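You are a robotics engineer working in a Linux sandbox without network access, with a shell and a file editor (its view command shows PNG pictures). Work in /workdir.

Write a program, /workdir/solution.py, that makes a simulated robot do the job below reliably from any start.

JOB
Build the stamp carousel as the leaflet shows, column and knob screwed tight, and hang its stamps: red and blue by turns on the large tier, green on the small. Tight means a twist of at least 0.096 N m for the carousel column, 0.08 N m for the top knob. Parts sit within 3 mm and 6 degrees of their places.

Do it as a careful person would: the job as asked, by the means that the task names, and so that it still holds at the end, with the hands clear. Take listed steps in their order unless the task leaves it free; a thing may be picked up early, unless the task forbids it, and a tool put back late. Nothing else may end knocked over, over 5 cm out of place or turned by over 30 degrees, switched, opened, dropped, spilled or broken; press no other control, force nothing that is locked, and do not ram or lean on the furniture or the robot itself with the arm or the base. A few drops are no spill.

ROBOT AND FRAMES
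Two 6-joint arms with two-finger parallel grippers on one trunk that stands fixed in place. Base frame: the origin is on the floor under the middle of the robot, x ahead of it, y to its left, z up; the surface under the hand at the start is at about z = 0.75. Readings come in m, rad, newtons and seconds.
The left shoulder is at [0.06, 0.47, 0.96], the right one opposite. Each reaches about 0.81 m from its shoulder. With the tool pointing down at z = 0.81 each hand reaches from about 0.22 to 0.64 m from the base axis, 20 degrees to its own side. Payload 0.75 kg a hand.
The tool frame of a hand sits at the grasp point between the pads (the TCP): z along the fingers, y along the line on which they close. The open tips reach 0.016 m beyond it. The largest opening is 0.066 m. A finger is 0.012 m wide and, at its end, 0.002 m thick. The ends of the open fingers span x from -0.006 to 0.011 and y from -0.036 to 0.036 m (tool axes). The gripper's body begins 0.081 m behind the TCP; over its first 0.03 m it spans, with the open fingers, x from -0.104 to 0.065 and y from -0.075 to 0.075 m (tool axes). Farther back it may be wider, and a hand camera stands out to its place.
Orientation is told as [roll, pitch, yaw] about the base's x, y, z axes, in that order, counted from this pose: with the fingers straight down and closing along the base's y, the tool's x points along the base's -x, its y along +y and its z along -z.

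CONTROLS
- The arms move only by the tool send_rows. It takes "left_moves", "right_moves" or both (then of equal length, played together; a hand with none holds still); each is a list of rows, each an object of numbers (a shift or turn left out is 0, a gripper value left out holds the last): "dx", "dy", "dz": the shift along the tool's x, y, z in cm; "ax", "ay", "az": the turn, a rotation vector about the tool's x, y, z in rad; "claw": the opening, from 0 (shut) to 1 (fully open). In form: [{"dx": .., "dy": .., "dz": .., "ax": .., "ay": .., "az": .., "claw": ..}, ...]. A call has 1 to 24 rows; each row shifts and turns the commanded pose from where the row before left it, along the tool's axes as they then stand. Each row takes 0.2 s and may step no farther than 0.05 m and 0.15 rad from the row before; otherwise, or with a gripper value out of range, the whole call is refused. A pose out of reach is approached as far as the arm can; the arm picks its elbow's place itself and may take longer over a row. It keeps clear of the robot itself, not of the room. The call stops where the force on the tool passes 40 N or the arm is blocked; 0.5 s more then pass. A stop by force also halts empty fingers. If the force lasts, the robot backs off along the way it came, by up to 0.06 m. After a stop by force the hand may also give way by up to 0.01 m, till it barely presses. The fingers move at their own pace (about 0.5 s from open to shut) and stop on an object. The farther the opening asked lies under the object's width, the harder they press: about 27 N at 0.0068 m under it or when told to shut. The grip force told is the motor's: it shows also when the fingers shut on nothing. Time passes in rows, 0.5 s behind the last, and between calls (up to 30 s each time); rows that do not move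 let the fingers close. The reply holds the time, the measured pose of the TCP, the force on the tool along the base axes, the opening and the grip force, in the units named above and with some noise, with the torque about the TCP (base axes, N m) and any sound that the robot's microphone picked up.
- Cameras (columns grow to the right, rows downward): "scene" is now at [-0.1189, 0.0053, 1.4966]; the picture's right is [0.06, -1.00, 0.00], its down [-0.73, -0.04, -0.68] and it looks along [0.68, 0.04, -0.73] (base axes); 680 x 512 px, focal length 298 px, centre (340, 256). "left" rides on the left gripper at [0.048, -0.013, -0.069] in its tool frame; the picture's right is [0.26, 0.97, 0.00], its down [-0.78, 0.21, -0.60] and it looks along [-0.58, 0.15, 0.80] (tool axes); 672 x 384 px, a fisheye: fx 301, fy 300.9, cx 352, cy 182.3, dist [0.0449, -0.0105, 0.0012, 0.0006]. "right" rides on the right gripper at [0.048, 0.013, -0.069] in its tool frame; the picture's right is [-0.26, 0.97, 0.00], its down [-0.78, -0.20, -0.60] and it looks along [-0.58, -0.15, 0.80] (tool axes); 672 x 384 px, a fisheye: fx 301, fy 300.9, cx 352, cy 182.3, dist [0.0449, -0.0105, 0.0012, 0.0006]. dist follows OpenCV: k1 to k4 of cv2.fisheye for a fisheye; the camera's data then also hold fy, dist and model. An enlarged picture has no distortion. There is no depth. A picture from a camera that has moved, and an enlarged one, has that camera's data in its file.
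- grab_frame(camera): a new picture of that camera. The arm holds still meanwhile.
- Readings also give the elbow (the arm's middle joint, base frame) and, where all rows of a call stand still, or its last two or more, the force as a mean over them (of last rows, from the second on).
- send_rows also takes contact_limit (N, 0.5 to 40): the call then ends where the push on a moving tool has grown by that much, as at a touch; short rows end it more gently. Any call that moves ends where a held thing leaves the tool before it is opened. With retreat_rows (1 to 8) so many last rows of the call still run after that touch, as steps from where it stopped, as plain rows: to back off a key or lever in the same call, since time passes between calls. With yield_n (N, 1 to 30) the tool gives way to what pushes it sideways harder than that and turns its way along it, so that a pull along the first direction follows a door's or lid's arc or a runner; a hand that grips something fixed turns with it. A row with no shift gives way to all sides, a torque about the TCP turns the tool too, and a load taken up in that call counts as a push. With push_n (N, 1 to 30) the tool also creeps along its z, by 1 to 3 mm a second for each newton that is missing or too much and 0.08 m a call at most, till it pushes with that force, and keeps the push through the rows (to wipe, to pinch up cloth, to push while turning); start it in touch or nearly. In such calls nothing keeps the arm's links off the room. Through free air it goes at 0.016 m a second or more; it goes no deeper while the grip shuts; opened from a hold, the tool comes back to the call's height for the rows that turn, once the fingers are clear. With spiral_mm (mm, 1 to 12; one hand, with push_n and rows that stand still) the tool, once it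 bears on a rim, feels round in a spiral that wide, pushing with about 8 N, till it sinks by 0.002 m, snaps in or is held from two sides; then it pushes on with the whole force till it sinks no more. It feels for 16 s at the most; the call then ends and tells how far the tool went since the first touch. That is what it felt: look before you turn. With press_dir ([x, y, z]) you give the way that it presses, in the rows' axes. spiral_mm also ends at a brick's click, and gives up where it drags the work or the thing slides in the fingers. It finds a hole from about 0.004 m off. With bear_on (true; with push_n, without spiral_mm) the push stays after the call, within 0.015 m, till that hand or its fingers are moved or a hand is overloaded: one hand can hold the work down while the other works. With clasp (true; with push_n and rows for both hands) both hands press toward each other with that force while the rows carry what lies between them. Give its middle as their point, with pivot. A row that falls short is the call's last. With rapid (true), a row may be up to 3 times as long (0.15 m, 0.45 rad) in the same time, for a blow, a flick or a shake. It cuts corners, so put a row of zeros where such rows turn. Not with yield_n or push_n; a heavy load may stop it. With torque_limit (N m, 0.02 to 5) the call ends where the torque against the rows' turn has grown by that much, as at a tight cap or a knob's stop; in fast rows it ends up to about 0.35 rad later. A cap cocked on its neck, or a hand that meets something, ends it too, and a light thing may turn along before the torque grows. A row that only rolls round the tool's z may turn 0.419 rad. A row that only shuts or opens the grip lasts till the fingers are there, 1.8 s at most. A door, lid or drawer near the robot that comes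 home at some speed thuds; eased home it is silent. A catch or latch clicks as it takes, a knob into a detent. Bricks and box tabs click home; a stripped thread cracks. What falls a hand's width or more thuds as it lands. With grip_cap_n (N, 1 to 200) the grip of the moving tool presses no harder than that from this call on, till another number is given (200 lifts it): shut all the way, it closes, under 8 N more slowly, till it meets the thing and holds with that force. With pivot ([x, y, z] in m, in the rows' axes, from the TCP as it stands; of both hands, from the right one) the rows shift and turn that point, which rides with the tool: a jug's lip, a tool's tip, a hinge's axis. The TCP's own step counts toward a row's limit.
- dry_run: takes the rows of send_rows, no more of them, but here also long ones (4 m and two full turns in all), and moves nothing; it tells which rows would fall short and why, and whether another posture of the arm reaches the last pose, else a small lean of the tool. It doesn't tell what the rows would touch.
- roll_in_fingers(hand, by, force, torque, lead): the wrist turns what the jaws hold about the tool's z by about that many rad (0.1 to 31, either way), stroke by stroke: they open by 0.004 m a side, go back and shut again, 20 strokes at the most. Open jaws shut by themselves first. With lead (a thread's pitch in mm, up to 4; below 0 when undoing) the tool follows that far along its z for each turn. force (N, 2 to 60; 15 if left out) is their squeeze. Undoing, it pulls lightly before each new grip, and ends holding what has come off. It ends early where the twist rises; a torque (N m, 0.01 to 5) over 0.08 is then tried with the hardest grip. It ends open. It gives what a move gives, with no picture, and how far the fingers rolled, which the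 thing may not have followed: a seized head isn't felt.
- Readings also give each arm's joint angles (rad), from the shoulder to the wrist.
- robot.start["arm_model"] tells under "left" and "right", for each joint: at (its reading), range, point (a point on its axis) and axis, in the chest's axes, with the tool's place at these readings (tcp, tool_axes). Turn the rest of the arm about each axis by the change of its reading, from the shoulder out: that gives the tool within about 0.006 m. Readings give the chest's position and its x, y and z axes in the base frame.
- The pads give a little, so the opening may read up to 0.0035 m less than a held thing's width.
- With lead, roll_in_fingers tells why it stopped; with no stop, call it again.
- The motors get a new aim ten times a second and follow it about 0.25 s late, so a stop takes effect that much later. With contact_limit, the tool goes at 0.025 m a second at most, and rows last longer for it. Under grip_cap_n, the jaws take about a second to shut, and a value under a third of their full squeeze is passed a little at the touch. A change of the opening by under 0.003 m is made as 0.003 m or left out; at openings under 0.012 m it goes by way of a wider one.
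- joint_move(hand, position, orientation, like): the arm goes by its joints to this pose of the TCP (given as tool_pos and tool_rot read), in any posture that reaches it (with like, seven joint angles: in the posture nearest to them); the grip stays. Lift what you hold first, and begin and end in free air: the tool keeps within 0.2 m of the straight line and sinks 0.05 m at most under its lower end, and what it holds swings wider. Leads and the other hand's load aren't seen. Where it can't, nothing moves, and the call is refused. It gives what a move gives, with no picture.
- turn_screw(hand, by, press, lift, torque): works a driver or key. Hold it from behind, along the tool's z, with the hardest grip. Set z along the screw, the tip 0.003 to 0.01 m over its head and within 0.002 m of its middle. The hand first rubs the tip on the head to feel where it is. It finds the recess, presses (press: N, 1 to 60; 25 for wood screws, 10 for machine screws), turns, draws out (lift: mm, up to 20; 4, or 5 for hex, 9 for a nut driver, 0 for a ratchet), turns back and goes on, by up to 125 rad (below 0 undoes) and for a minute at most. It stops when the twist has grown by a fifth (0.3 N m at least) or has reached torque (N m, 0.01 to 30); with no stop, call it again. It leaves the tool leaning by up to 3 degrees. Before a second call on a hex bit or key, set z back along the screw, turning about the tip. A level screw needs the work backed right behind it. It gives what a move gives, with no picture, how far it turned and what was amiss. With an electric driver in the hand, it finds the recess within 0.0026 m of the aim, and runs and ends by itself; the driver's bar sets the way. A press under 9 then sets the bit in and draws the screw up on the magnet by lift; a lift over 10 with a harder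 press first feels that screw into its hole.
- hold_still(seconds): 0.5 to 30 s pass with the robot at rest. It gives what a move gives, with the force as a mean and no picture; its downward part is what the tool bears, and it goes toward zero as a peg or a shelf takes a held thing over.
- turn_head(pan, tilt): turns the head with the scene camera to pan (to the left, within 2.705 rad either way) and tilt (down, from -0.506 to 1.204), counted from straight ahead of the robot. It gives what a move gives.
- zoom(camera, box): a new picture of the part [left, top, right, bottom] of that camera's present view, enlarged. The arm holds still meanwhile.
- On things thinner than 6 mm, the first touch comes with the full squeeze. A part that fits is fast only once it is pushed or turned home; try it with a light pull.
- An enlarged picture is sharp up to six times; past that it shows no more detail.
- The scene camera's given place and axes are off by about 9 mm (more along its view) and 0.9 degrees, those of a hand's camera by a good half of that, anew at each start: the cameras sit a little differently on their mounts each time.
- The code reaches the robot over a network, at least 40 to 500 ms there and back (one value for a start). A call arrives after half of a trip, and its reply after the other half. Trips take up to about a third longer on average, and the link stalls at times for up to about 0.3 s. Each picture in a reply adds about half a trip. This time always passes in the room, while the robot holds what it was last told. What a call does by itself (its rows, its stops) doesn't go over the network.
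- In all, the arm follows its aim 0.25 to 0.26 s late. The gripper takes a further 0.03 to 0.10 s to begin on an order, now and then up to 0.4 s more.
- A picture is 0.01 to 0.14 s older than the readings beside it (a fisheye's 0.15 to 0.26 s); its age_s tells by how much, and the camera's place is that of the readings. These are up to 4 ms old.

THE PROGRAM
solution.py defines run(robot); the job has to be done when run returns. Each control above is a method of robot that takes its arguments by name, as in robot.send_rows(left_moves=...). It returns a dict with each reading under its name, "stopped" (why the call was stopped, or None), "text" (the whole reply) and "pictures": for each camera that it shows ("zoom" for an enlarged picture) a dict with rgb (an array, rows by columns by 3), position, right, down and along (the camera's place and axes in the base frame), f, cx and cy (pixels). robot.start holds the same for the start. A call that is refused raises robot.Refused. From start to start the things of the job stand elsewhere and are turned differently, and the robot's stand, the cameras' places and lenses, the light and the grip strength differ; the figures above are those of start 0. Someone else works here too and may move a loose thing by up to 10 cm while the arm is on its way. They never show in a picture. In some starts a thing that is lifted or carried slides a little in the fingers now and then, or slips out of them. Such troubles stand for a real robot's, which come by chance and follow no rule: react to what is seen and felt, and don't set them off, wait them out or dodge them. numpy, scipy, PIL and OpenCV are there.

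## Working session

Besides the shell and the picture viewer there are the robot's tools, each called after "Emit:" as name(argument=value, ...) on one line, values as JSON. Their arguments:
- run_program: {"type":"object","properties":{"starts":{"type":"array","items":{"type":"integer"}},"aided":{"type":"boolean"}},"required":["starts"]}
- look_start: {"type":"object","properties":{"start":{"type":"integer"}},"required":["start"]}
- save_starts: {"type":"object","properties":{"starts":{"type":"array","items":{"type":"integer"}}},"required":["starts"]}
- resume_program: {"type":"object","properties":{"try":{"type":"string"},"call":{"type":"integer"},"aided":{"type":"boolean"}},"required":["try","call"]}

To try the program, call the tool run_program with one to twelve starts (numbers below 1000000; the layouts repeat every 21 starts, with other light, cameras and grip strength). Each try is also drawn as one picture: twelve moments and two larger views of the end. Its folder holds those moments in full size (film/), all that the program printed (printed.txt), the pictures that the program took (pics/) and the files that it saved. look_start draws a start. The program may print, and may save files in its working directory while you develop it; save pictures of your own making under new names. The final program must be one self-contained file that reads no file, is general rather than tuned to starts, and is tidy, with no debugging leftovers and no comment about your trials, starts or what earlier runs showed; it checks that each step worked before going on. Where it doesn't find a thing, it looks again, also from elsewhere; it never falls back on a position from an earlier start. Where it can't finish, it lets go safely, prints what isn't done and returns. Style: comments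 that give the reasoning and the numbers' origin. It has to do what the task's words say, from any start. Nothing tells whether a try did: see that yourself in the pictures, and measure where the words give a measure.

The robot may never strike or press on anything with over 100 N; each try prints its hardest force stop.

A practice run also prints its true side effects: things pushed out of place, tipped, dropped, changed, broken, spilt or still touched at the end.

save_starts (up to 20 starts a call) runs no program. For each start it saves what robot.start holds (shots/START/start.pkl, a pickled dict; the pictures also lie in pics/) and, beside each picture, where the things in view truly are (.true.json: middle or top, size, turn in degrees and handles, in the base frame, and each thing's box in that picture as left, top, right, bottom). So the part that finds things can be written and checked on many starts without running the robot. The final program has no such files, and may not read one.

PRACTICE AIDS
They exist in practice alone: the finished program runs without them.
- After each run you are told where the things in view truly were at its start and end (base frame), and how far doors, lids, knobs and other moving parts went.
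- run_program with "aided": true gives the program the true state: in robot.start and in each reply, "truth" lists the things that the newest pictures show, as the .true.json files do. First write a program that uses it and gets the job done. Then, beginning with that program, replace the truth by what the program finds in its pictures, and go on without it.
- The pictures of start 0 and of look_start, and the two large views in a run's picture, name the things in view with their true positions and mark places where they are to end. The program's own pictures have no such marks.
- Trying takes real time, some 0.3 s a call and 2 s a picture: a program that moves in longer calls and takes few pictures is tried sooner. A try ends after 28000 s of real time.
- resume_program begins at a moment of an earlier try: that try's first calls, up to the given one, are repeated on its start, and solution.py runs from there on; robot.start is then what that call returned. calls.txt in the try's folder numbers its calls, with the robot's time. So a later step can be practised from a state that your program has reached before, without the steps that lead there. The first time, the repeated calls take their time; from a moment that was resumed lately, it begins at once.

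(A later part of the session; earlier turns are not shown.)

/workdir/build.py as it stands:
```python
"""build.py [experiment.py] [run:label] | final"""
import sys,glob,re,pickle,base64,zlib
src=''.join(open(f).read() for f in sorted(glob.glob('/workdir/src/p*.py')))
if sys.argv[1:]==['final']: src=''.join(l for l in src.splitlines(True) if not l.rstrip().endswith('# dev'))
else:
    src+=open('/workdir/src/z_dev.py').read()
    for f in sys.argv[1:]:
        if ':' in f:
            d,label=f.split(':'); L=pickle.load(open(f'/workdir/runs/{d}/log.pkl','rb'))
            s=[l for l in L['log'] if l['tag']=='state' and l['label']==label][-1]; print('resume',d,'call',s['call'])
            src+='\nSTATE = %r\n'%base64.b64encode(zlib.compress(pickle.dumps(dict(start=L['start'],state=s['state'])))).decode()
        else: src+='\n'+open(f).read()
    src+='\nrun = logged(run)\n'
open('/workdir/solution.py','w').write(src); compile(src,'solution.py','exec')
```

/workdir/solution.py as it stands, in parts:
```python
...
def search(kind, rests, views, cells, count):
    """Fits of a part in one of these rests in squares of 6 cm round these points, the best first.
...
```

```bash
cd /workdir && cat src/p4_vision.py src/p5_parts.py
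```

```text
# --------------------------------------------------------------------------------------
# Vision. Nothing is told by brightness alone, for the light varies: a shape's outline is
# laid on the picture's edges, first by trying many poses, then by least squares.
# --------------------------------------------------------------------------------------
OPPONENT = np.array([[0.33, 0.34, 0.33], [1, -1, 0], [0.5, 0.5, -1]], np.float32)
FAINT = 0.025           # an edge's step in log brightness per pixel that counts half
# A fit's score is the share of the outline in sight that meets edges; weakest is that share among
# the pieces that run one way, for the way in which it is least. Seen is the share of the outline that
# is in sight, and length the number of its points.
Fit = namedtuple("Fit", "pose score weakest seen length information")
# Where a part is, the score is 0.6 to 0.95; where it isn't, under 0.4. The best that a search of
# the whole table finds by chance has an evidence of up to 0.66.
SEEN, SURE = 0.48, 0.69


def told_camera(picture):
    """The camera's pose as the robot tells it, in the base frame."""
    axes = np.array([picture["right"], picture["down"], picture["along"]]).T
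    return pose(Rotation.from_matrix(axes).as_matrix(), picture["position"])


class View:
    """A picture and the pose of its camera (x right, y down, z along)."""

    def __init__(self, picture, camera):
        self.camera, self.rgb = camera, np.asarray(picture["rgb"])
        self.focal = np.array([picture["f"], picture.get("fy", picture["f"])])
        self.centre = np.array([picture["cx"], picture["cy"]]) - 0.5
        self.bend = picture["dist"] if picture.get("model") == "fisheye" else None
        self.size = np.array(self.rgb.shape[1::-1])
        self.covered = np.zeros(self.rgb.shape[:2], np.uint8)
        self.fingers = self.screens = Rods([])  # known things that hide what is behind them
        self._tones, self._grain = {}, {}

    @property
    def eye(self):
        return self.camera[:3, 3]

    def pixels(self, points):
        local = (points - self.eye) @ self.camera[:3, :3]
        if self.bend is None:
            scale = 1 / np.maximum(local[..., 2], 1e-3)
        else:
            out = np.hypot(local[..., 0], local[..., 1]) + 1e-12
            angle = np.arctan2(out, local[..., 2])
            scale = angle * np.polyval([*self.bend[::-1], 1], angle ** 2) / out
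        return local[..., :2] * scale[..., None] * self.focal + self.centre

    def pixel_size(self, point):
        return norm(point - self.eye) / self.focal[0]

    def _cells(self, pixels):
        cells = np.clip(pixels + 0.5, 0, self.size - 1).astype(int)
        return cells[..., 1], cells[..., 0]

    def frames(self, pixels):
        """Whether these pixels lie in the picture and not on something that covers it."""
        inside = ((pixels > 3) & (pixels < self.size - 4)).all(-1)
        return inside & (self.covered[self._cells(pixels)] == 0)

    def hidden(self, points):
        return (self.fingers.hides(points, self.eye, 0.4 * MM)
                | self.screens.hides(points, self.eye, 0.4 * MM))

    def sees(self, points):
        return self.frames(self.pixels(points)) & ~self.hidden(points)

    def colour(self, points):
        """Red against green and yellow against blue where these points appear."""
        return self.tones(2)[self._cells(self.pixels(points))][..., 1:]

    def cover(self, bodies, margin):
        """Leaves out what convex bodies, each given by its corners, fill in the picture."""
        mask = np.zeros_like(self.covered)
        for corners in np.clip(self.pixels(bodies), -20000, 20000).round().astype(np.int32):
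            cv2.fillConvexPoly(mask, cv2.convexHull(corners), 1)
        self.covered |= cv2.dilate(mask, np.ones((2 * margin + 1,) * 2))

    def discount(self, shape, T):
        """Leaves out the edges of a known thing, so that they can't pass for another's."""
        mask = np.zeros_like(self.covered)
        mask[self._cells(self.trace(shape, T, 1)[1])] = 1
        self.covered |= cv2.dilate(mask, np.ones((5, 5)))

    def tones(self, scale):
        """Log brightness, red against green and yellow against blue, blurred to a scale."""
        if scale not in self._tones:
            sharp = np.log(self.rgb.astype(np.float32) + 40) @ OPPONENT.T
            self._tones[scale] = cv2.GaussianBlur(sharp, (0, 0), 0.9 * scale)
        return self._tones[scale]

    def support(self, pixels, normals, scale):
        """From 0 to 1: how clearly an edge with that normal passes through each pixel."""
        if scale not in self._grain:
            gx, gy = (cv2.Sobel(self.tones(scale), -1, *way) * scale / 8 for way in ((1, 0), (0, 1)))
            xx, yy, xy = (gx * gx).sum(2), (gy * gy).sum(2), (gx * gy).sum(2)
            total = xx + yy + FAINT ** 2
            self._grain[scale] = (xx - yy) / total, 2 * xy / total
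        cells = self._cells(pixels)
        straight, slant = (part[cells] for part in self._grain[scale])
        nx, ny = normals.T
        return np.maximum(straight * (nx * nx - ny * ny) + slant * 2 * nx * ny, 0)

    def edges(self, pixels, normals, scale, reach):
        """All edges within reach along each normal: their offsets and their weights."""
        offsets = np.arange(-reach - 1, reach + 1.01, 0.5) * scale
        profile = 0
        for aside in np.array([-1.5, 0, 1.5]) * scale:
            grid = (pixels + aside * normals[:, ::-1] * [1, -1])[:, None]
            grid = (grid + offsets[:, None] * normals[:, None]).astype(np.float32)
            profile = profile + cv2.remap(self.tones(scale), grid, None, cv2.INTER_CUBIC,
                                          borderMode=cv2.BORDER_REPLICATE) / 3
        slope = norm(profile[:, 2:] - profile[:, :-2])
        before, here, after = slope[:, :-2], slope[:, 1:-1], slope[:, 2:]
        peak = np.where((here > before) & (here >= after), here, 0)
        between = 0.25 * scale * (before - after) / np.minimum(before - 2 * here + after, -1e-9)
        return offsets[2:-2] + between * (peak > 0), peak ** 2 / (peak ** 2 + FAINT ** 2)

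    def trace(self, shape, T, spacing):
        """The outline of a shape at T: its points, their pixels and its normals there."""
        step = spacing * self.pixel_size(apply(T, shape.height / 2 * EZ))
        edges = carry(T, shape.outline(apply(inv(T), self.eye), step))
        pixels = self.pixels(edges[:, :3])
        ways = unit(self.pixels(edges[:, :3] + 1e-5 * edges[:, 3:]) - pixels)
        return edges[:, :3], pixels, ways[:, ::-1] * [1, -1]


def scan(shape, T, view, twists, grain, pivot=None, evenly=False):
    """The edge support of a shape at each of many twists away from T, which are about grain
    apart. The outline is worked out once, so the twists have to be moderate. Evenly, short ends
    count as much as long sides."""
    scale = 2 ** int(np.clip(np.round(np.log2(0.6 * grain / view.pixel_size(T[:3, 3]))), 0, 3))
    points, _, normals = view.trace(shape, T, 3 * scale)
    chosen = np.flatnonzero(~view.hidden(points))
    chosen = chosen[::len(chosen) // 200 + 1]
    points, normals = points[chosen], normals[chosen]
    if twists[:, 3:].any():
        pivot = T[:3, 3] if pivot is None else pivot
        points = (points - pivot) @ turn(-twists[:, 3:]) + pivot
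    pixels = view.pixels(points + twists[:, None, :3])
    weights = 1 / ((normals @ normals.T) ** 4).sum(1) if evenly else np.ones(len(normals))
    seen = view.frames(pixels) * weights
    # What is out of sight neither helps nor harms, as long as half is in sight.
    enough = np.maximum(seen.sum(1), weights.sum() / 2 + 1e-6)
    return (view.support(pixels, normals, scale) * seen).sum(1) / enough


def peaks(scores, places, apart, count):
    """The indices of the best scores whose places differ by more than apart."""
    scores, found = scores.copy(), []
    while len(found) < count and scores.max() > 0:
        found.append(scores.argmax())
        scores[norm(places - places[found[-1]]) <= apart] = 0
    return found


def align(shape, T, views, freedom, slack, pivot=None):
    """Fits a shape's pose to the edges in the views, starting within slack (m) of the truth.
    Every point may take any edge near it, and the tolerance shrinks step by step, so that
    clutter and shadows drop out."""
    pivot = apply(T, shape.height / 2 * EZ) if pivot is None else pivot
    x = np.zeros(freedom.shape[1])
    for share in (1, 0.4, 0.15, 0):
        twist = freedom @ x
        now = moved(T, twist, pivot)
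        slopes, offsets, weights, reaches, ways, whole, length = [], [], [], [], [], [], 0
        for view in views:
            reach = max(share * slack / view.pixel_size(now[:3, 3]), 2.0)
            scale = 2 ** int(np.clip(np.ceil(np.log2(reach / 8)), 0, 3))
            points, pixels, normals = view.trace(shape, now, 3 * scale)
            seen = np.flatnonzero(view.sees(points))
            every, length = len(seen) // 700 + 1, length + len(seen)
            seen = seen[::every]
            whole.append(len(points) / every)
            if len(seen):
                points, pixels, normals = points[seen], pixels[seen], normals[seen]
                nudged = view.pixels(points[:, None] + 1e-5 * np.eye(3)) - pixels[:, None]
                pull = (nudged * normals[:, None]).sum(-1) / 1e-5
                slopes.append(np.c_[pull, np.cross(points - pivot - twist[:3], pull)] @ freedom)
                offset, weight = view.edges(pixels, normals, scale, 8)
                offsets.append(offset)
                weights.append(weight * (np.abs(offset) < reach + 1))
                reaches.append(np.full(len(seen), reach))
                ways.append(normals)
        if not slopes:
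            return Fit(T, 0.0, 0.0, 0.0, 0, None)
        slopes, offsets, weights, reaches = map(np.concatenate, (slopes, offsets, weights, reaches))
        rows, change = np.arange(len(slopes)), np.zeros_like(x)
        for narrowing in np.geomspace(0.7, 0.2, 7):
            width = np.maximum(narrowing * reaches, 0.6)
            miss = offsets - (slopes @ change)[:, None]
            trust = weights / (1 + (miss / width[:, None]) ** 2) ** 2
            best = trust.argmax(1)
            # Neighbouring points err alike, so four of them count as one measurement.
            weighted = slopes.T * trust[rows, best] / (4 * width ** 2)
            information = weighted @ slopes + np.eye(len(x))
            change = np.linalg.solve(information, weighted @ offsets[rows, best] - x)
        x = x + change
    met = (weights / (1 + (miss / 1.2) ** 4)).max(1)
    facing = np.array([np.vstack(ways) @ heading(k * np.pi / 12)[:2] for k in range(12)]) ** 4
    weakest = (facing @ met / (facing.sum(1) + 1)).min()
    return Fit(moved(T, freedom @ x, pivot), met.mean(), weakest, len(met) / max(whole), length,
               information)


def grid(*axes):
    """All twists that combine one entry of each axis; an axis is (twist, step, steps a side)."""
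    twists = np.zeros((1, 6))
    for way, step, count in axes:
        ticks = np.arange(-count, count + 1)[:, None] * step * np.asarray(way)
        twists = (twists[:, None] + ticks).reshape(-1, 6)
    return twists


SHIFT_X, SHIFT_Y, SHIFT_Z, TURN_X, TURN_Y, TURN_Z = np.eye(6)


def locate(shape, T, view, freedom, pivot):
    """Fits a shape that may be anywhere within 2.5 deviations of each freedom."""
    arms = view.trace(shape, T, 6)[0] - pivot
    spans = np.array([norm(way[:3] + np.cross(way[3:], arms)).max() for way in freedom.T])
    grain = 1.5 * MM
    while np.prod(2 * (2.5 * spans // grain) + 1) > 5000:
        grain *= 1.15
    counts = (2.5 * spans // grain).astype(int)
    twists = grid(*zip(freedom.T, grain / spans, counts))
    support = scan(shape, T, view, twists, grain, pivot)
    starts = twists[peaks(support, twists @ np.linalg.pinv(freedom).T * spans, 2 * grain, 4)]
    return max((align(shape, moved(T, twist, pivot), [view], freedom, 1.3 * grain, pivot + twist[:3])
                for twist in [np.zeros(6), *starts]), key=merit)


def merit(fit):
    """A fit's score, cut down where less than 70 % of the outline was in sight."""
    return fit.score * min(1.0, fit.seen / 0.7)


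def gain(fit):
    """How much more of the picture's edges a fit explains than chance would. Seen end-on, a stamp is
    a mere circle, which its head alone matches with a good score but little gain."""
    return (fit.score - 0.35) * fit.length


def evidence(fit):
    """How far a find in clutter is believed. Straight edges pass for the sides of a rod or a tube
    but not for its ends, so the worst met way counts half."""
    return (fit.score + fit.weakest) / 2 * min(1.0, fit.seen / 0.55)


# --------------------------------------------------------------------------------------
# The loose parts, and how to find them on the board or on the table round it.
# --------------------------------------------------------------------------------------
BOARD_BOX = np.array([(-125, -345, -12), (156, 345, 0)]) * MM
RAIL = np.array([(148, -345, 0), (156, 345, 15)]) * MM
# The squares that are searched: the board, and the table as far as a part may be moved or roll.
CELLS = np.array([(x, y, 0) for x in range(-170, 191, 60) for y in range(-530, 431, 60)
                  if x < 150 or abs(y) > 340]) * MM


def ground(points):
    """The height of the board or table under these points."""
    low, high = BOARD_BOX
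    on_board = ((points[..., :2] > low[:2]) & (points[..., :2] < high[:2])).all(-1)
    return np.where(on_board, 0.0, low[2])


class Kind:
    """A sort of part, of which the leaflet lists so many. It is gripped at the height grip, where
    it is width wide, best with the tool leaning by lean. Besides upright it can rest with its axis
    at these tilts (degrees), the first of which is on its side."""

    def __init__(self, name, count, shape, grip, width, lean=0.0, tilts=(), hue=None, twin_ends=False):
        self.name, self.count, self.shape = name, count, shape
        self.hue, self.twin_ends = hue, twin_ends
        self.grip, self.width, self.lean = grip * MM, width * MM, lean
        self.middle = shape.height / 2 * EZ
        self.rests = [np.eye(4)]
        for tilt in np.radians(tilts):
            T = pose(turn(tilt * EY)) @ pose(t=-self.middle)
            self.rests.append(shifted(T, -apply(T, shape.corners)[:, 2].min() * EZ))

    def trials(self, rest):
        """How finely to try its place, and the turns about the vertical to try it at."""
        upright = abs(rest[2, 2]) > 0.9
        period = self.shape.period if upright else np.pi * (1 if self.twin_ends else 2)
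        arm = max(self.shape.radius, 0 if upright else self.shape.height / 2)
        grain = (5 if arm > 0.05 else 2.5) * MM
        return grain, np.linspace(0, period, int(period * arm / grain / 1.6) + 1, endpoint=False)

    def painted(self, view, points):
        """Whether the view shows this kind's colour at these points, within 32 degrees of hue."""
        if self.hue is None:
            return np.ones(len(points), bool)
        colour = view.colour(points)
        return colour @ heading(self.hue)[:2] > np.maximum(0.85 * norm(colour), 0.2)

    def colours(self, view, T):
        """Whether a part at T shows its colour near its grip, but for a highlight on it."""
        spots = apply(T, self.grip * EZ) + np.vstack([np.eye(3), -np.eye(3)]) * 6 * MM
        return self.painted(view, spots).mean() > 0.3


def stamp_kind(name, hue):
    return Kind(name + " stamp", 4, STAMP, 55.5, 21.2, lean=0.6, tilts=[92.5], hue=np.radians(hue))


KINDS = {kind.name: kind for kind in (
    Kind("large tier", 1, LARGE_TIER, 12, 24),
    Kind("small tier", 1, SMALL_TIER, 11, 24),
    Kind("column", 1, COLUMN, 75, 8, tilts=[93.8]),
    stamp_kind("red", 25), stamp_kind("blue", 245), stamp_kind("green", 165),
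    Kind("knob", 1, KNOB, 15, 29.6, tilts=[90, 54.5, 180]),
    Kind("bush", 2, BUSH, 7.5, 20, tilts=[90], twin_ends=True),
    Kind("sleeve", 1, SLEEVE, 36, 16, tilts=[90], twin_ends=True))}


def clearest(views, point):
    """The view that has the point nearest its middle."""
    return min(views, key=lambda view: np.abs(view.pixels(point) / view.size - 0.5).max())


def can_rest(kind, T):
    """Whether a part at T is neither in the board or its rail nor in the air beside the board."""
    corners = apply(T, kind.shape.corners)
    beyond = box_distance(apply(T, kind.middle) * [1, 1, 0], BOARD_BOX)
    return (all(box_distance(corners, box).min() > -3.5 * MM for box in (BOARD_BOX, RAIL))
            and (beyond < 1.5 * MM or corners[:, 2].min() < BOARD_BOX[0, 2] / 2))


def search(kind, rests, views, cells, count):
    """Fits of a part in one of these rests in squares of 6 cm round these points, the best first.
    For each rest, so many of the likeliest places are fitted."""
    fits = []
    for rest in rests:
        grain, turns = kind.trials(rest)
        square = grid((SHIFT_X, grain, round(0.03 / grain)), (SHIFT_Y, grain, round(0.03 / grain)))
        scores, poses = [], []
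        for middle in cells * np.array([1, 1, 0]):
            view = clearest(views, middle)
            square[:, 2] = ground(middle + square[:, :3])
            for angle in turns:
                T = pose(turn(angle * EZ), middle) @ rest
                shifts = square[kind.painted(view, apply(T, kind.grip * EZ) + square[:, :3])]
                if len(shifts):
                    support = scan(kind.shape, T, view, shifts, grain, evenly=True)
                    for k in peaks(support, shifts[:, :2], 0.012, 2):
                        scores.append(support[k])
                        poses.append(shifted(T, shifts[k, :3]))
        if scores:
            places = apply(np.array(poses), kind.middle[None])[:, 0]
            freedom = 0.7 * spread([grain * EX, grain * EY], turns[1:2, None] * EZ)
            fits += [locate(kind.shape, poses[k], clearest(views, places[k]), freedom, places[k])
                     for k in peaks(np.array(scores), places, 0.008, count)]
    return sorted((fit for fit in fits if can_rest(kind, fit.pose)), key=evidence, reverse=True)


def best_rest(kind, fit, views):
    """The fit, or a better one about the same place: one rest may pass for another."""
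    middle = apply(fit.pose, kind.middle)
    others = [other for other in search(kind, kind.rests, views, middle[None], 2)
              if norm(apply(other.pose, kind.middle) - middle) < kind.shape.height / 2 + 5 * MM]
    return max([fit, *others], key=lambda found: evidence(found) + 0.02 * (found is fit))
```

```bash
cd /workdir && sleep 240; cat /tmp/roll.txt; echo ----; cat /tmp/all.txt
```

```text
5 lay12 lv7 red stamp r1 [  -4. -235.   12.] part  ok cpu 8
6 lay7 lv14 blue stamp r1 [ -15. -162.   12.] part  ok cpu 12
7 lay19 lv14 blue stamp r1 [  39. -158.   12.] part  ok cpu 14
8 lay14 lv3 sleeve r1 [121. 313.   8.] part  ok cpu 3
9 lay7 lv18 green stamp r1 [ -3. -81.  12.] base [[-71. -37.   0.] right side 1 tool z [-0.3  0.6 -0.7]] ok cpu 24
10 lay14 lv10 red stamp r1 [  29. -135.   12.] part  ok cpu 17
11 lay2 lv5 bush r0 [-52.  50.   5.] base [[75. 93.  0.] left side 9 tool z [-0.1 -0.7 -0.7]] ok cpu 9
----
3 1542s 599 calls cpu 127:  [relocating knob to [ 85. 210.  11.] tilt 1.0 with left lean -0.35 at 15 cost 2.0 later 1.9] [relocating bush to [-95. 130.   5.] tilt 1.0 with left lean 0.00 at 8 cost 1.3 later 1.3] col:l-0(1.6) 90s, [turning column with left lean -0.00 angle 3.14 cost 1.23] 196s, bus:l20(2.4) 43s, lar:l30(2.0) 45s, sle:l50(3.2) 44s, sma:l-0(0.9) 37s, bus:l-0(1.2) 35s, kno:l-0(1.7) 37s, [turning knob with left lean -0.00 angle 3.14 cost 1.21] 394s, red:r30(1.3) 39s, red:r30(1.3) pr 50s, red:r30(1.3) pr 49s, red:r30(1.4) pr 53s, blu:r30(1.3) 29s, blu:r30(1.3) 29s, blu:r30(1.3) pl 99s, blu:r30(1.3) pr 54s, gre:r30(1.1) 27s, gre:r30(1.1) 26s, gre:r30(1.2) pl 75s, gre:r30(1.2) pl 71s, pr 15s
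```

```bash
cd /workdir && cat /tmp/all.txt | tail -1 | cut -c1-200; head -3 src/p1_geometry.py | cat -A | head -3; python3 build.py final && python3 - <<'E'
import ast,re
s=open('/workdir/solution.py').read(); L=s.split('\n'); print(len(L),'lines')
for i,l in enumerate(L,1):
    if len(l)>104: print(i,len(l),l[:70])
t=ast.parse(s)
defs=set()
for n in ast.walk(t):
    if isinstance(n,(ast.FunctionDef,ast.ClassDef)): defs.add(n.name)
for n in t.body:
    if isinstance(n,ast.Assign):
        for x in ast.walk(n.targets[0]):
            if isinstance(x,ast.Name): defs.add(x.id)
for d in sorted(defs):
    if len(re.findall(r'\b'+d+r'\b',s))<2: print('unused',d)
# locals assigned and never read
for f in ast.walk(t):
    if isinstance(f,ast.FunctionDef):
        st={x.id for x in ast.walk(f) if isinstance(x,ast.Name) and isinstance(x.ctx,ast.Store)}|{a.arg for a in f.args.args}
        ld={x.id for x in ast.walk(f) if isinstance(x,ast.Name) and isinstance(x.ctx,ast.Load)}
        u=st-ld-{'_','self'}
        if u: print('local unused',f.name,u)
# attributes stored but never read
st={x.attr for x in ast.walk(t) if isinstance(x,ast.Attribute) and isinstance(x.ctx,ast.Store)}
ld={x.attr for x in ast.walk(t) if isinstance(x,ast.Attribute) and isinstance(x.ctx,ast.Load)}
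print('attr unused',st-ld)
import builtins
names={x.id for x in ast.walk(t) if isinstance(x,ast.Name) and isinstance(x.ctx,ast.Load)}
bound={x.id for x in ast.walk(t) if isinstance(x,ast.Name) and isinstance(x.ctx,ast.Store)}|defs|{a.arg for x in ast.walk(t) if isinstance(x,ast.arguments) for a in x.args+x.kwonlyargs+[x.vararg,x.kwarg] if a}|set(dir(builtins))
print('undefined',names-bound)
print([l for l in L if re.search(r'\b(trial|start \d|run \d|debug|TODO|earlier run|dev)\b',l)])
E
sed -n 1,20p solution.py
```

```text
3 1542s 599 calls cpu 127:  [relocating knob to [ 85. 210.  11.] tilt 1.0 with left lean -0.35 at 15 cost 2.0 later 1.9] [relocating bush to [-95. 130.   5.] tilt 1.0 with left lean 0.00 at 8 cost 1.3
# --------------------------------------------------------------------------------------$
# Geometry. A pose is a 4 x 4 matrix. The world frame is the board's: origin on its top in$
# the middle of the mat, x away from the robot, z up. Lengths are in metres.$
2587 lines
1173 107         fit = align(BOARD, locate(BOARD, np.eye(4), views[1], flat, np
1402 106     return [Grip(lean, kind.grip, kind.width) for lean in sorted(LEANS
1506 106         are 15 cm from a point to shun. Unless it stands, it is turned
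1512 109         near, roomy = (spots[peaks(np.minimum(room, most) * (1 - norm(
1529 105             costs = [min(self.plan(plan.part, suits, part).cost + 0.1 
1544 105         return next(near[:n][::-1] for n in range(6) if self.plan(part
1881 109             tool = nearest_spin(part.pose, shifted(self.stand, (tip + 
1988 106         slip would drag the base. So each 0.4 rad the twist is read, a
1989 105         own friction ends the stroke. A reading is off by 0.03 N m; fi
1993 106             ((self.stroke(arm, hold, step, obstacles), arm, hold) for 
2375 105         if self.lacking(part.kind) > 0 and self.obstacles().distance(p
2420 106         places = [np.array([x, y, z]) for x in (-0.18, -0.1, -0.02, 0.
2468 107             for k in [k for k, stamp in tier.stamps.items() if stamp.k
local unused anyhow {'grip', 'arm'}
local unused outline {'eye'}
local unused way_in {'hold', 'kind', 'arm'}
attr unused set()
undefined {'np', 'lru_cache', 'Rotation', 'namedtuple', 'suppress', 'least_squares', 'cv2'}
[]
"""Builds the stamp carousel of the leaflet and hangs its twelve stamps."""
from collections import namedtuple
from contextlib import suppress
from functools import lru_cache

import cv2
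import numpy as np
from scipy.optimize import least_squares
from scipy.spatial.transform import Rotation
# --------------------------------------------------------------------------------------
# Geometry. A pose is a 4 x 4 matrix. The world frame is the board's: origin on its top in
# the middle of the mat, x away from the robot, z up. Lengths are in metres.
# --------------------------------------------------------------------------------------
MM = 0.001
EX, EY, EZ = np.eye(3)
TOOL_DOWN = np.diag([-1.0, 1.0, -1.0])      # the tool's axes at roll = pitch = yaw = 0


def norm(v):
    return np.linalg.norm(v, axis=-1)
```

```bash
cd /workdir && cat src/p1_geometry.py src/p2_shapes.py src/p3_kinematics.py
```

```text
# --------------------------------------------------------------------------------------
# Geometry. A pose is a 4 x 4 matrix. The world frame is the board's: origin on its top in
# the middle of the mat, x away from the robot, z up. Lengths are in metres.
# --------------------------------------------------------------------------------------
MM = 0.001
EX, EY, EZ = np.eye(3)
TOOL_DOWN = np.diag([-1.0, 1.0, -1.0])      # the tool's axes at roll = pitch = yaw = 0


def norm(v):
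    return np.linalg.norm(v, axis=-1)


def unit(v):
    return v / (norm(v)[..., None] + 1e-12)


def wrap(angle, period=2 * np.pi):
    return (angle + period / 2) % period - period / 2


def turn(rotvec):
    return Rotation.from_rotvec(rotvec).as_matrix()


def rotvec(R):
    return Rotation.from_matrix(R).as_rotvec()


def pose(R=None, t=(0, 0, 0)):
    R = np.eye(3) if R is None else R
    T = np.zeros(np.broadcast_shapes(R.shape[:-2], np.shape(t)[:-1]) + (4, 4))
    T[..., :3, :3], T[..., :3, 3], T[..., 3, 3] = R, t, 1
    return T


def inv(T):
    return np.linalg.inv(T)


def apply(T, points):
    """Points in another frame; a stack of poses gives a stack of them."""
    shift = T[:3, 3] if T.ndim == 2 else T[..., None, :3, 3]
    return points @ np.swapaxes(T[..., :3, :3], -1, -2) + shift


def shifted(T, by):
    return pose(T[..., :3, :3], T[..., :3, 3] + by)


def moved(T, twist, pivot=None):
    """T turned by twist[3:] about a point (its own origin by default), shifted by twist[:3]."""
    pivot = T[:3, 3] if pivot is None else pivot
    R = turn(twist[3:])
    return pose(R @ T[:3, :3], R @ (T[:3, 3] - pivot) + pivot + twist[:3])


def twist_between(A, B):
    return np.r_[B[:3, 3] - A[:3, 3], rotvec(B[:3, :3] @ A[:3, :3].T)]


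def blend(A, B, share):
    return moved(A, share * twist_between(A, B))


def heading(angle):
    return np.array([np.cos(angle), np.sin(angle), 0.0])


def bearing(v):
    return np.arctan2(v[1], v[0])


def tool_axes(yaw, lean):
    """Fingers down, then leant so that they point toward yaw. They close level, and with
    lean > 0 the hand camera is on the underside."""
    return turn(yaw * EZ) @ turn(-lean * EY) @ TOOL_DOWN


def swing(a, b):
    """The shortest rotation vector that takes the unit vector a to b."""
    axis = np.cross(a, b)
    return unit(axis) * np.arctan2(norm(axis), a @ b)


def spread(shifts=(), turns=()):
    """The freedoms of a fit: one column for each, as long as its standard deviation."""
    columns = [np.r_[s, 0, 0, 0] for s in shifts] + [np.r_[0, 0, 0, t] for t in turns]
    return np.array(columns, float).T


def line(a, b, step):
    """Points on a straight edge and their directions, as rows of six numbers."""
    a, b = np.array(a, float), np.array(b, float)
    n = max(1, int(round(norm(b - a) / step)))
    share = (np.arange(n) + 0.5)[:, None] / n
    return np.hstack([a + share * (b - a), np.tile(unit(b - a), (n, 1))])


def circle(radius, z, step):
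    n = max(8, int(2 * np.pi * radius / step))
    a = (np.arange(n) + 0.5) * 2 * np.pi / n
    c, s = np.cos(a), np.sin(a)
    return np.stack([radius * c, radius * s, 0 * a + z, -s, c, 0 * a], axis=1)


def carry(T, edges):
    """Rows of points and directions in another frame."""
    return np.hstack([apply(T, edges[:, :3]), edges[:, 3:6] @ T[:3, :3].T])


def box_distance(points, box):
    """From each point to a box given by two corners; below zero inside."""
    beyond = np.maximum(box[0] - points, points - box[1])
    return norm(np.maximum(beyond, 0)) + np.minimum(beyond.max(-1), 0)


def box_points(low, high, step):
    """Points on the faces of a box."""
    ticks = [np.linspace(a, b, int(np.ceil((b - a) / step)) + 1) for a, b in zip(low, high)]
    points = np.stack(np.meshgrid(*ticks), axis=-1).reshape(-1, 3)
    return points[((points == low) | (points == high)).any(1)]


class Rods:
    """A solid as a union of cylinders, for what it hides and for keeping clear of it."""

    def __init__(self, rows):
        rows = np.array(rows, float).reshape(-1, 7)         # one end, the other end, radius
        self.rows = rows
        self.start, self.radius = rows[:, :3], rows[:, 6]
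        self.length = norm(rows[:, 3:6] - self.start)
        self.axis = unit(rows[:, 3:6] - self.start)

    @staticmethod
    def join(solids):
        return Rods(np.vstack([np.zeros((0, 7))] + [s.rows for s in solids]))

    def at(self, T):
        return Rods(np.c_[apply(T, self.start), apply(T, self.rows[:, 3:6]), self.radius])

    def near(self, points, within):
        """Those cylinders that may come that close to the box round these points."""
        points = points.reshape(-1, 3)
        middles = self.start + self.axis * self.length[:, None] / 2
        gaps = box_distance(middles, (np.nanmin(points, 0), np.nanmax(points, 0)))
        return Rods(self.rows[gaps < self.length / 2 + self.radius + within])

    def corners(self, sides=8):
        """For each cylinder the corners of a prism in it."""
        across = unit(np.cross(self.axis, [0.36, 0.48, 0.8]))[:, None]
        angles = np.arange(sides)[:, None] * 2 * np.pi / sides
        ring = np.cos(angles) * across + np.sin(angles) * np.cross(self.axis[:, None], across)
        ring = ring * self.radius[:, None, None]
        return np.hstack([self.start[:, None] + ring, self.rows[:, None, 3:6] + ring])

    def spines(self, count):
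        """For each cylinder so many points along its axis."""
        return np.linspace(self.start, self.rows[:, 3:6], count, axis=1)

    def _split(self, points):
        offset = points[..., None, :] - self.start
        along = (offset * self.axis).sum(-1)
        return along, offset - along[..., None] * self.axis

    def distance(self, points):
        """From each point to the nearest cylinder; below zero inside."""
        if not len(self.rows):
            return np.ones(points.shape[:-1])
        along = points @ self.axis.T - (self.start * self.axis).sum(1)
        square = ((points ** 2).sum(-1)[..., None] - 2 * points @ self.start.T
                  + (self.start ** 2).sum(1))
        side = np.sqrt(np.maximum(square - along ** 2, 0)) - self.radius
        end = np.abs(along - self.length / 2) - self.length / 2
        outside = np.hypot(np.maximum(side, 0), np.maximum(end, 0))
        return (outside + np.minimum(np.maximum(side, end), 0)).min(-1)

    def hides(self, points, eye, margin):
        """Whether the line from each point to the eye meets a cylinder grown by margin."""
        z, across = self._split(points)
        eye_z, eye_across = self._split(eye)
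        dz, step = eye_z - z + 1e-12, eye_across - across
        a, b = (-margin - z) / dz, (self.length + margin - z) / dz
        first, last = np.maximum(np.minimum(a, b), 0), np.minimum(np.maximum(a, b), 1)
        nearest = np.clip(-(across * step).sum(-1) / ((step ** 2).sum(-1) + 1e-12), first, last)
        miss = norm(across + nearest[..., None] * step)
        return ((first < last) & (miss < self.radius + margin)).any(-1)


# --------------------------------------------------------------------------------------
# Shapes. Each tells the edges that an eye in its frame sees, as points with directions.
# All sizes are in mm and were measured in enlarged pictures of the kit and the hands.
# --------------------------------------------------------------------------------------
class Lathe:
    """A turned piece, from its profile of (radius, height), foot first."""

    def __init__(self, profile, bore=0.0, smooth=(), rims=1.0):
        self.profile = np.array(profile, float) * MM
        self.bore = bore * MM                   # the radius of a hole that goes through
        self.smooth = smooth                    # corners that show only as an outline
        self.rims = rims                        # how much more its rims count than its sides
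        slabs = np.array([(0, 0, z0, 0, 0, z1, min(r0, r1), max(r0, r1)) for (r0, z0), (r1, z1)
                          in zip(self.profile, self.profile[1:]) if z1 > z0])
        self.core = Rods(slabs[:, :7])
        self.solid = Rods(np.delete(slabs, 6, axis=1))

    def outline(self, eye, step):
        foot, top = self.profile[[0, -1], 1]
        corners = np.vstack([[0, foot], self.profile, [0, top]])
        normals = unit(np.diff(corners, axis=0)[:, ::-1] * [1, -1])
        out, side = np.hypot(eye[0], eye[1]) + 1e-9, bearing(eye)
        edges = []
        for i, (r, z) in enumerate(self.profile):
            rim = circle(r, z, step / self.rims)
            ahead = rim[:, :2] @ eye[:2] / r - r
            lower, upper = (n[0] * ahead + n[1] * (eye[2] - z) > 0 for n in normals[i:i + 2])
            edges.append(rim[lower ^ upper if i in self.smooth else lower | upper])
        for (r0, z0), (r1, z1), (nr, nz) in zip(self.profile, self.profile[1:], normals[1:]):
            cos = (r0 + nz * (z0 - eye[2]) / nr) / out if nr > 0.05 else 2
            if abs(cos) < 1 and np.hypot(r1 - r0, z1 - z0) > step / 2:
                for way in (heading(side + np.arccos(cos)), heading(side - np.arccos(cos))):
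                    edges.append(line(r0 * way + z0 * EZ, r1 * way + z1 * EZ, step))
        if self.bore and not foot < eye[2] < top:
            edges.append(circle(self.bore, top if eye[2] > top else foot, step / self.rims))
        return np.vstack(edges)


class Prism:
    """A polygon, counter-clockwise, drawn up from z = 0."""

    def __init__(self, polygon, height, core, solid):
        self.corners = np.c_[polygon, np.zeros(len(polygon))] * MM
        self.height = height * MM
        self.core, self.solid = Rods(np.array(core) * MM), Rods(np.array(solid) * MM)
        self.sides = np.roll(self.corners, -1, axis=0) - self.corners
        self.run = np.r_[0, np.cumsum(norm(self.sides))]

    def outline(self, eye, step):
        along = np.arange(step / 2, self.run[-1], step)
        side = np.searchsorted(self.run, along) - 1
        ways = unit(self.sides)
        foot = np.c_[self.corners[side] + (along - self.run[side])[:, None] * ways[side], ways[side]]
        # A side face counts as seen when it is wide enough to tell its two edges apart.
        facing = (unit(eye - self.corners) * np.cross(ways, EZ)).sum(1)
        shows = facing * self.height > step / 4
        edges = [foot[shows[side] | (eye[2] < 0)],
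                 (foot + np.r_[self.height * EZ, 0, 0, 0])[shows[side] | (eye[2] > 0)]]
        if self.height > 5 * MM:
            edges += [line(corner, corner + self.height * EZ, step)
                      for corner in self.corners[shows | np.roll(shows, 1)]]
        return np.vstack(edges)


class Lines:
    """Straight edges that always show."""
    core = solid = Rods([])

    def __init__(self, ends):
        self.ends = np.array(ends, float) * MM

    def outline(self, eye, step):
        return np.vstack([line(a, b, step) for a, b in self.ends])


class Placed:
    """A shape at a pose, as a piece of a larger one."""

    def __init__(self, shape, T):
        self.shape, self.pose = shape, T
        self.core, self.solid = shape.core.at(T), shape.solid.at(T)

    def outline(self, eye, step):
        return carry(self.pose, self.shape.outline(apply(inv(self.pose), eye), step))


class Shape:
    """Pieces that hide one another. It looks the same after a turn by period about its z."""

    def __init__(self, *pieces, period=0.0):
        self.pieces, self.period = pieces, period
        self.core = Rods.join([piece.core for piece in pieces])
        self.solid = Rods.join([piece.solid for piece in pieces])
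        ends = np.vstack([np.zeros((1, 3)), self.solid.start, self.solid.rows[:, 3:6]])
        self.height = ends[:, 2].max()
        self.radius = max([0, *(norm(self.solid.rows[:, 3:5]) + self.solid.radius)])

    @property
    def corners(self):
        """Points on its rims and edges."""
        return np.vstack([self.outline(eye, 2 * MM)[:, :3] for eye in (EX, -EX)])

    def outline(self, eye, step):
        edges = np.vstack([piece.outline(eye, step) for piece in self.pieces])
        return edges[~self.core.hides(edges[:, :3], eye, -0.1 * MM)]


def tier_shape(forks, seat, disc, height):
    """A hub on a plate with forks; a stamp hangs in each at the radius seat."""
    side = [(np.sqrt(disc ** 2 - 36) - seat, 6), (-15, 6), (-9, 10.5), (17, 10.5), (17, 7.7),
            (12.2, 5.5), (-2.3, 5.5), (-5, 2.3)]
    fork = [(seat + x, -y, 0) for x, y in side] + [(seat + x, y, 0) for x, y in side[::-1]]
    fork.append(disc * heading(np.pi / forks))
    bars = [(disc, 0, 1.5, seat - 5, 0, 1.5, 6), (seat - 15, -8, 2, seat + 17, -8, 2, 2.7),
            (seat - 15, 8, 2, seat + 17, 8, 2, 2.7)]
    turns = [pose(turn(EZ * 2 * np.pi * k / forks)) for k in range(forks)]
    middle = [(0, 0, 0, 0, 0, 3, disc)]
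    plate = Prism(np.vstack([apply(T, np.array(fork))[:, :2] for T in turns]), 3,
                  core=[(0, 0, 0, 0, 0, 3, disc - 1)],
                  solid=np.vstack([middle] + [Rods(bars).at(T).rows for T in turns]))
    hub = Lathe([(12, 3), (12, height - 1), (11, height)], bore=4.3, smooth=(1,))
    return Shape(plate, hub, period=2 * np.pi / forks)


def board_shape():
    """The board with the rail along its back, the mat, and the carousel's base on the mat."""
    front, rail, back, half = -125, 147.8, 156, 345
    ends = [[(x, -half, z), (x, half, z)]
            for x, z in ((front, 0), (rail, 0), (rail, 14.5), (back, 14.5))]
    ends += [[(front, y, 0), (rail, y, 0)] for y in (-half, half)]
    mat = [(75, 75, 1), (-75, 75, 1), (-75, -75, 1), (75, -75, 1)]
    return Shape(Lines(ends + list(zip(mat, mat[1:] + mat[:1]))),
                 Lathe([(62, 4.4), (61.3, 9.9), (46, 15.9)]))


def finger_shape(gap):
    """The edges of both fingers that the hand camera sees against the room (tool frame)."""
    edges = np.array([[(7.3, -0.2, 16), (13.2, 3.2, -15)], [(-2.5, -0.3, 16), (-20.6, 4.9, -35)],
                      [(7.4, 1.4, 16), (12.7, 14.3, -12)], [(7.3, -0.2, 16), (-2.5, -0.3, 16)]])
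    edges[..., 1] += gap / MM / 2
    return Shape(Lines(np.vstack([edges, edges * [1, -1, 1]])))


BOARD = board_shape()
BASE = Shape(Lathe([(62, 4.4), (61.3, 9.9), (46, 15.9), (17.7, 20), (14.6, 26.6), (3.9, 27),
                    (3.9, 33), (2.9, 35)], smooth=(3, 6)))
HEXAGON = Prism([12.7 * heading(k * np.pi / 3)[:2] for k in range(6)], 31,
                core=[(0, 0, 0, 0, 0, 31, 11)], solid=[(0, 0, -1, 0, 0, 32, 12.7)])
COLUMN = Shape(Placed(HEXAGON, pose(t=MM * EZ)),
               Lathe([(4, 33), (4, 140.3), (2.9, 140.8), (2.9, 147.3), (1.8, 149)], smooth=(2, 3)),
               period=np.pi / 3)
BUSH = Shape(Lathe([(9.7, 0), (9.7, 10)], bore=4.25))
SLEEVE = Shape(Lathe([(8, 0), (8, 50)], bore=4.3, rims=2))      # its sides mirror the table
KNOB = Shape(Lathe([(3, 0), (8.1, 0), (8.1, 5.5), (14.8, 9.3), (14.8, 17.7), (13, 22)], smooth=(4,)))
STAMP = Shape(Lathe([(12.9, 1.5), (12.9, 12.4), (11.7, 13.5), (7.1, 13.5), (7.1, 16), (4.4, 21.5),
                     (4.4, 46.5), (10, 46.5), (10.9, 47.5), (10.9, 58.5), (6.3, 65.2), (2, 65.5)],
                    smooth=(2, 4, 5, 7, 8, 9, 10, 11)))
LARGE_TIER = tier_shape(forks=8, seat=70, disc=33, height=19)
SMALL_TIER = tier_shape(forks=4, seat=44, disc=21, height=17)

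# A finger's cross-sections from its tip back: z, least and most x, and inner and outer y
# counted from the gap's edge.
FINGER = np.array([(16, -3, 8, 0, 2), (-20, -16, 15, 3.5, 18), (-45, -25, 28, 4, 28),
                   (-81, -35, 28, 6, 28)]) * MM


def finger_corners(gap, sections=FINGER):
    """The corners of the two fingers in the tool frame: finger, section, corner, xyz."""
    z, x0, x1, y0, y1 = sections.T
    corners = np.array([(x0, y0, z), (x1, y0, z), (x1, y1, z), (x0, y1, z)]).transpose(2, 0, 1)
    corners = corners + gap / 2 * EY
    return np.array([corners, corners * [1, -1, 1]])


class Fingers:
    """The fingers of a hand at a pose, for what they hide from its camera."""
    LEVELS = np.r_[16.5:-30:-1, -30:-66:-3] * MM

    def __init__(self, tool, gap):
        self.inward, self.gap = inv(tool), gap
        self.sections = [np.interp(-self.LEVELS, -FINGER[:, 0], column) for column in FINGER.T[1:]]

    def hides(self, points, eye, margin):
        points, eye = apply(self.inward, points), apply(self.inward, eye)
        share = (self.LEVELS - eye[2]) / (points[:, 2:] - eye[2] + 1e-12)
        x, y = (eye[k] + share * (points[:, k, None] - eye[k]) for k in (0, 1))
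        y = np.abs(y) - self.gap / 2
        x0, x1, y0, y1 = self.sections
        return ((share > 0) & (share < 1) & (x > x0 - margin) & (x < x1 + margin)
                & (y > y0 - margin) & (y < y1 + margin)).any(1)


# --------------------------------------------------------------------------------------
# An arm's kinematics. Its six angles are counted here as: waist about the vertical, upper
# arm from the vertical, elbow bend, forearm roll, wrist pitch, hand roll.
# --------------------------------------------------------------------------------------
def about(axis, angle):
    """Rotations about y (1) or z (2) for an array of angles."""
    R = np.zeros(np.shape(angle) + (3, 3))
    i, j = (axis + 1) % 3, (axis + 2) % 3
    R[..., axis, axis] = 1
    R[..., i, i] = R[..., j, j] = np.cos(angle)
    R[..., j, i], R[..., i, j] = np.sin(angle), -np.sin(angle)
    return R


class Chain:
    """Lengths and limits come from the robot's own model; poses are in the base frame."""

    def __init__(self, model, chest):
        joints = [i for i, axis in enumerate(model["axis"]) if any(axis)]
        points = np.array(model["point"])[joints] + chest
        tool = pose(np.array(model["tool_axes"]).T, np.array(model["tcp"]) + chest)
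        self.shoulder = points[1]
        self.lengths = norm(np.diff([points[1], points[2], points[4], tool[:3, 3]], axis=0))
        now = self.angles(tool)
        sense = np.sign((self.links(now)[2] * np.array(model["axis"])[joints]).sum(1))
        travel = np.array(model["range"])[joints] - np.array(model["at"])[joints, None]
        self.limits = np.sort(now[:, None] + sense[:, None] * travel).T

    def links(self, q):
        """The tool's axes, the places of elbow, wrist and TCP, and the joints' axes."""
        q = np.moveaxis(q, -1, 0)
        waist = about(2, q[0])
        upper = waist @ about(1, q[1])
        fore = upper @ about(1, q[2]) @ about(2, q[3])
        hand = fore @ about(1, q[4]) @ about(2, q[5])
        ways = np.stack([upper[..., 2], fore[..., 2], hand[..., 2]], axis=-2)
        axes = np.stack([waist[..., 2], waist[..., 1], waist[..., 1],
                         fore[..., 2], fore[..., 1], hand[..., 2]], axis=-2)
        return hand, self.shoulder + np.cumsum(ways * self.lengths[:, None], axis=-2), axes

    def tool(self, q):
        hand, points, _ = self.links(q)
        return pose(hand, points[..., 2, :])

    def angles(self, T):
        """Elbow up and wrist pitched forward; not a number where the wrist is out of reach."""
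        upper, fore, hand = self.lengths
        x, y, z = np.moveaxis(T[..., :3, 3] - hand * T[..., :3, 2] - self.shoulder, -1, 0)
        cos = (x * x + y * y + z * z - upper ** 2 - fore ** 2) / (2 * upper * fore)
        bend = np.arccos(np.where(np.abs(cos) < 1, cos, np.nan))
        waist = np.arctan2(y, x)
        tip = (np.arctan2(np.hypot(x, y), z)
               - np.arctan2(fore * np.sin(bend), upper + fore * np.cos(bend)))
        W = np.swapaxes(about(2, waist) @ about(1, tip + bend), -1, -2) @ T[..., :3, :3]
        return np.stack([waist, tip, bend, np.arctan2(W[..., 1, 2], W[..., 0, 2]),
                         np.arccos(np.clip(W[..., 2, 2], -1, 1)),
                         np.arctan2(W[..., 2, 1], -W[..., 2, 0])], axis=-1)


class ArmModel:
    """Where hand and camera truly are in the world for given readings.

    The readings are off mainly because each joint's zero is. That, the place of the shoulder,
    the camera's seat on the hand, the give of shoulder and elbow under the arm's weight and the
    fingers' offset from the hand's axis are fitted to pictures of the board and the fingers."""

    # What each is expected to be off by, from the robot's data: 2 to 6 degrees at the hand,
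    # 9 mm and 0.9 degrees for the scene camera that placed the board, half that for this one.
    EXPECTED = np.r_[[0.035] * 6, [0.012] * 3, [0.016] * 3, [0.006] * 3, [0.008] * 3, [0.015] * 2,
                     [0.001] * 3]
    TIPS = np.array([2.5, 0, 16]) * MM

    def __init__(self, chain, base, mount):
        self.chain, self.base, self.told_mount = chain, base, mount
        self.errors = np.zeros(len(self.EXPECTED))
        self.sightings, self.tips_seen = [], []

    def _offsets(self, q, errors):
        forearm = self.chain.lengths[1] * np.sin(q[..., 1] + q[..., 2])
        whole = forearm + self.chain.lengths[0] * np.sin(q[..., 1])
        give = np.zeros_like(q)
        give[..., 1], give[..., 2] = whole * errors[18], forearm * errors[19]
        return errors[:6] + give

    def _stand(self, errors):
        return self.base @ moved(np.eye(4), errors[6:12], self.chain.shoulder)

    def mount(self, errors=None):
        return moved(self.told_mount, (self.errors if errors is None else errors)[12:18])

    def tool(self, q, errors=None):
        errors = self.errors if errors is None else errors
        hand = self.chain.tool(q + self._offsets(q, errors))
        return self._stand(errors) @ hand @ pose(t=errors[20:])

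    def camera(self, q, errors=None):
        return self.tool(q, errors) @ self.mount(errors)

    def joints(self, q):
        """The places of elbow, wrist and TCP."""
        points = self.chain.links(q + self._offsets(q, self.errors))[1]
        return apply(self._stand(self.errors), points)

    def angles(self, T):
        """The readings at which the tool truly is at T."""
        true = self.chain.angles(inv(self._stand(self.errors)) @ T @ pose(t=-self.errors[20:]))
        return true - self._offsets(true - self.errors[:6], self.errors)

    def ease(self, q):
        """How far these readings are from a joint's end, a straight elbow or a straight wrist
        (rad); below zero, the arm can't be steered there."""
        low, high = self.chain.limits
        low = np.maximum(low + 0.08, [-np.pi, -np.pi, 0.2, -2.0, 0.3, -np.pi])
        high = np.minimum(high - 0.06, [np.pi, np.pi, np.pi, 2.0, np.pi, np.pi])
        return np.nan_to_num(np.minimum(q - low, high - q).min(-1), nan=-1)

    def _misses(self, scaled):
        errors = scaled * self.EXPECTED
        misses = [weight @ twist_between(self.camera(q, errors), seen)
                  for q, seen, weight in self.sightings]
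        tips = apply(inv(self.mount(errors)), self.TIPS) - np.median(self.tips_seen, axis=0)
        return np.concatenate(misses + [tips / (0.1 * MM), scaled])

    def fit(self):
        """Refits the errors, and tells by how many deviations each sighting is missed."""
        scaled = self.errors / self.EXPECTED
        for scale in (20, 3):
            scaled = least_squares(self._misses, scaled, loss="soft_l1", f_scale=scale).x
        self.errors = scaled * self.EXPECTED
        return norm(self._misses(scaled)[:6 * len(self.sightings)].reshape(-1, 6)) / np.sqrt(6)
```

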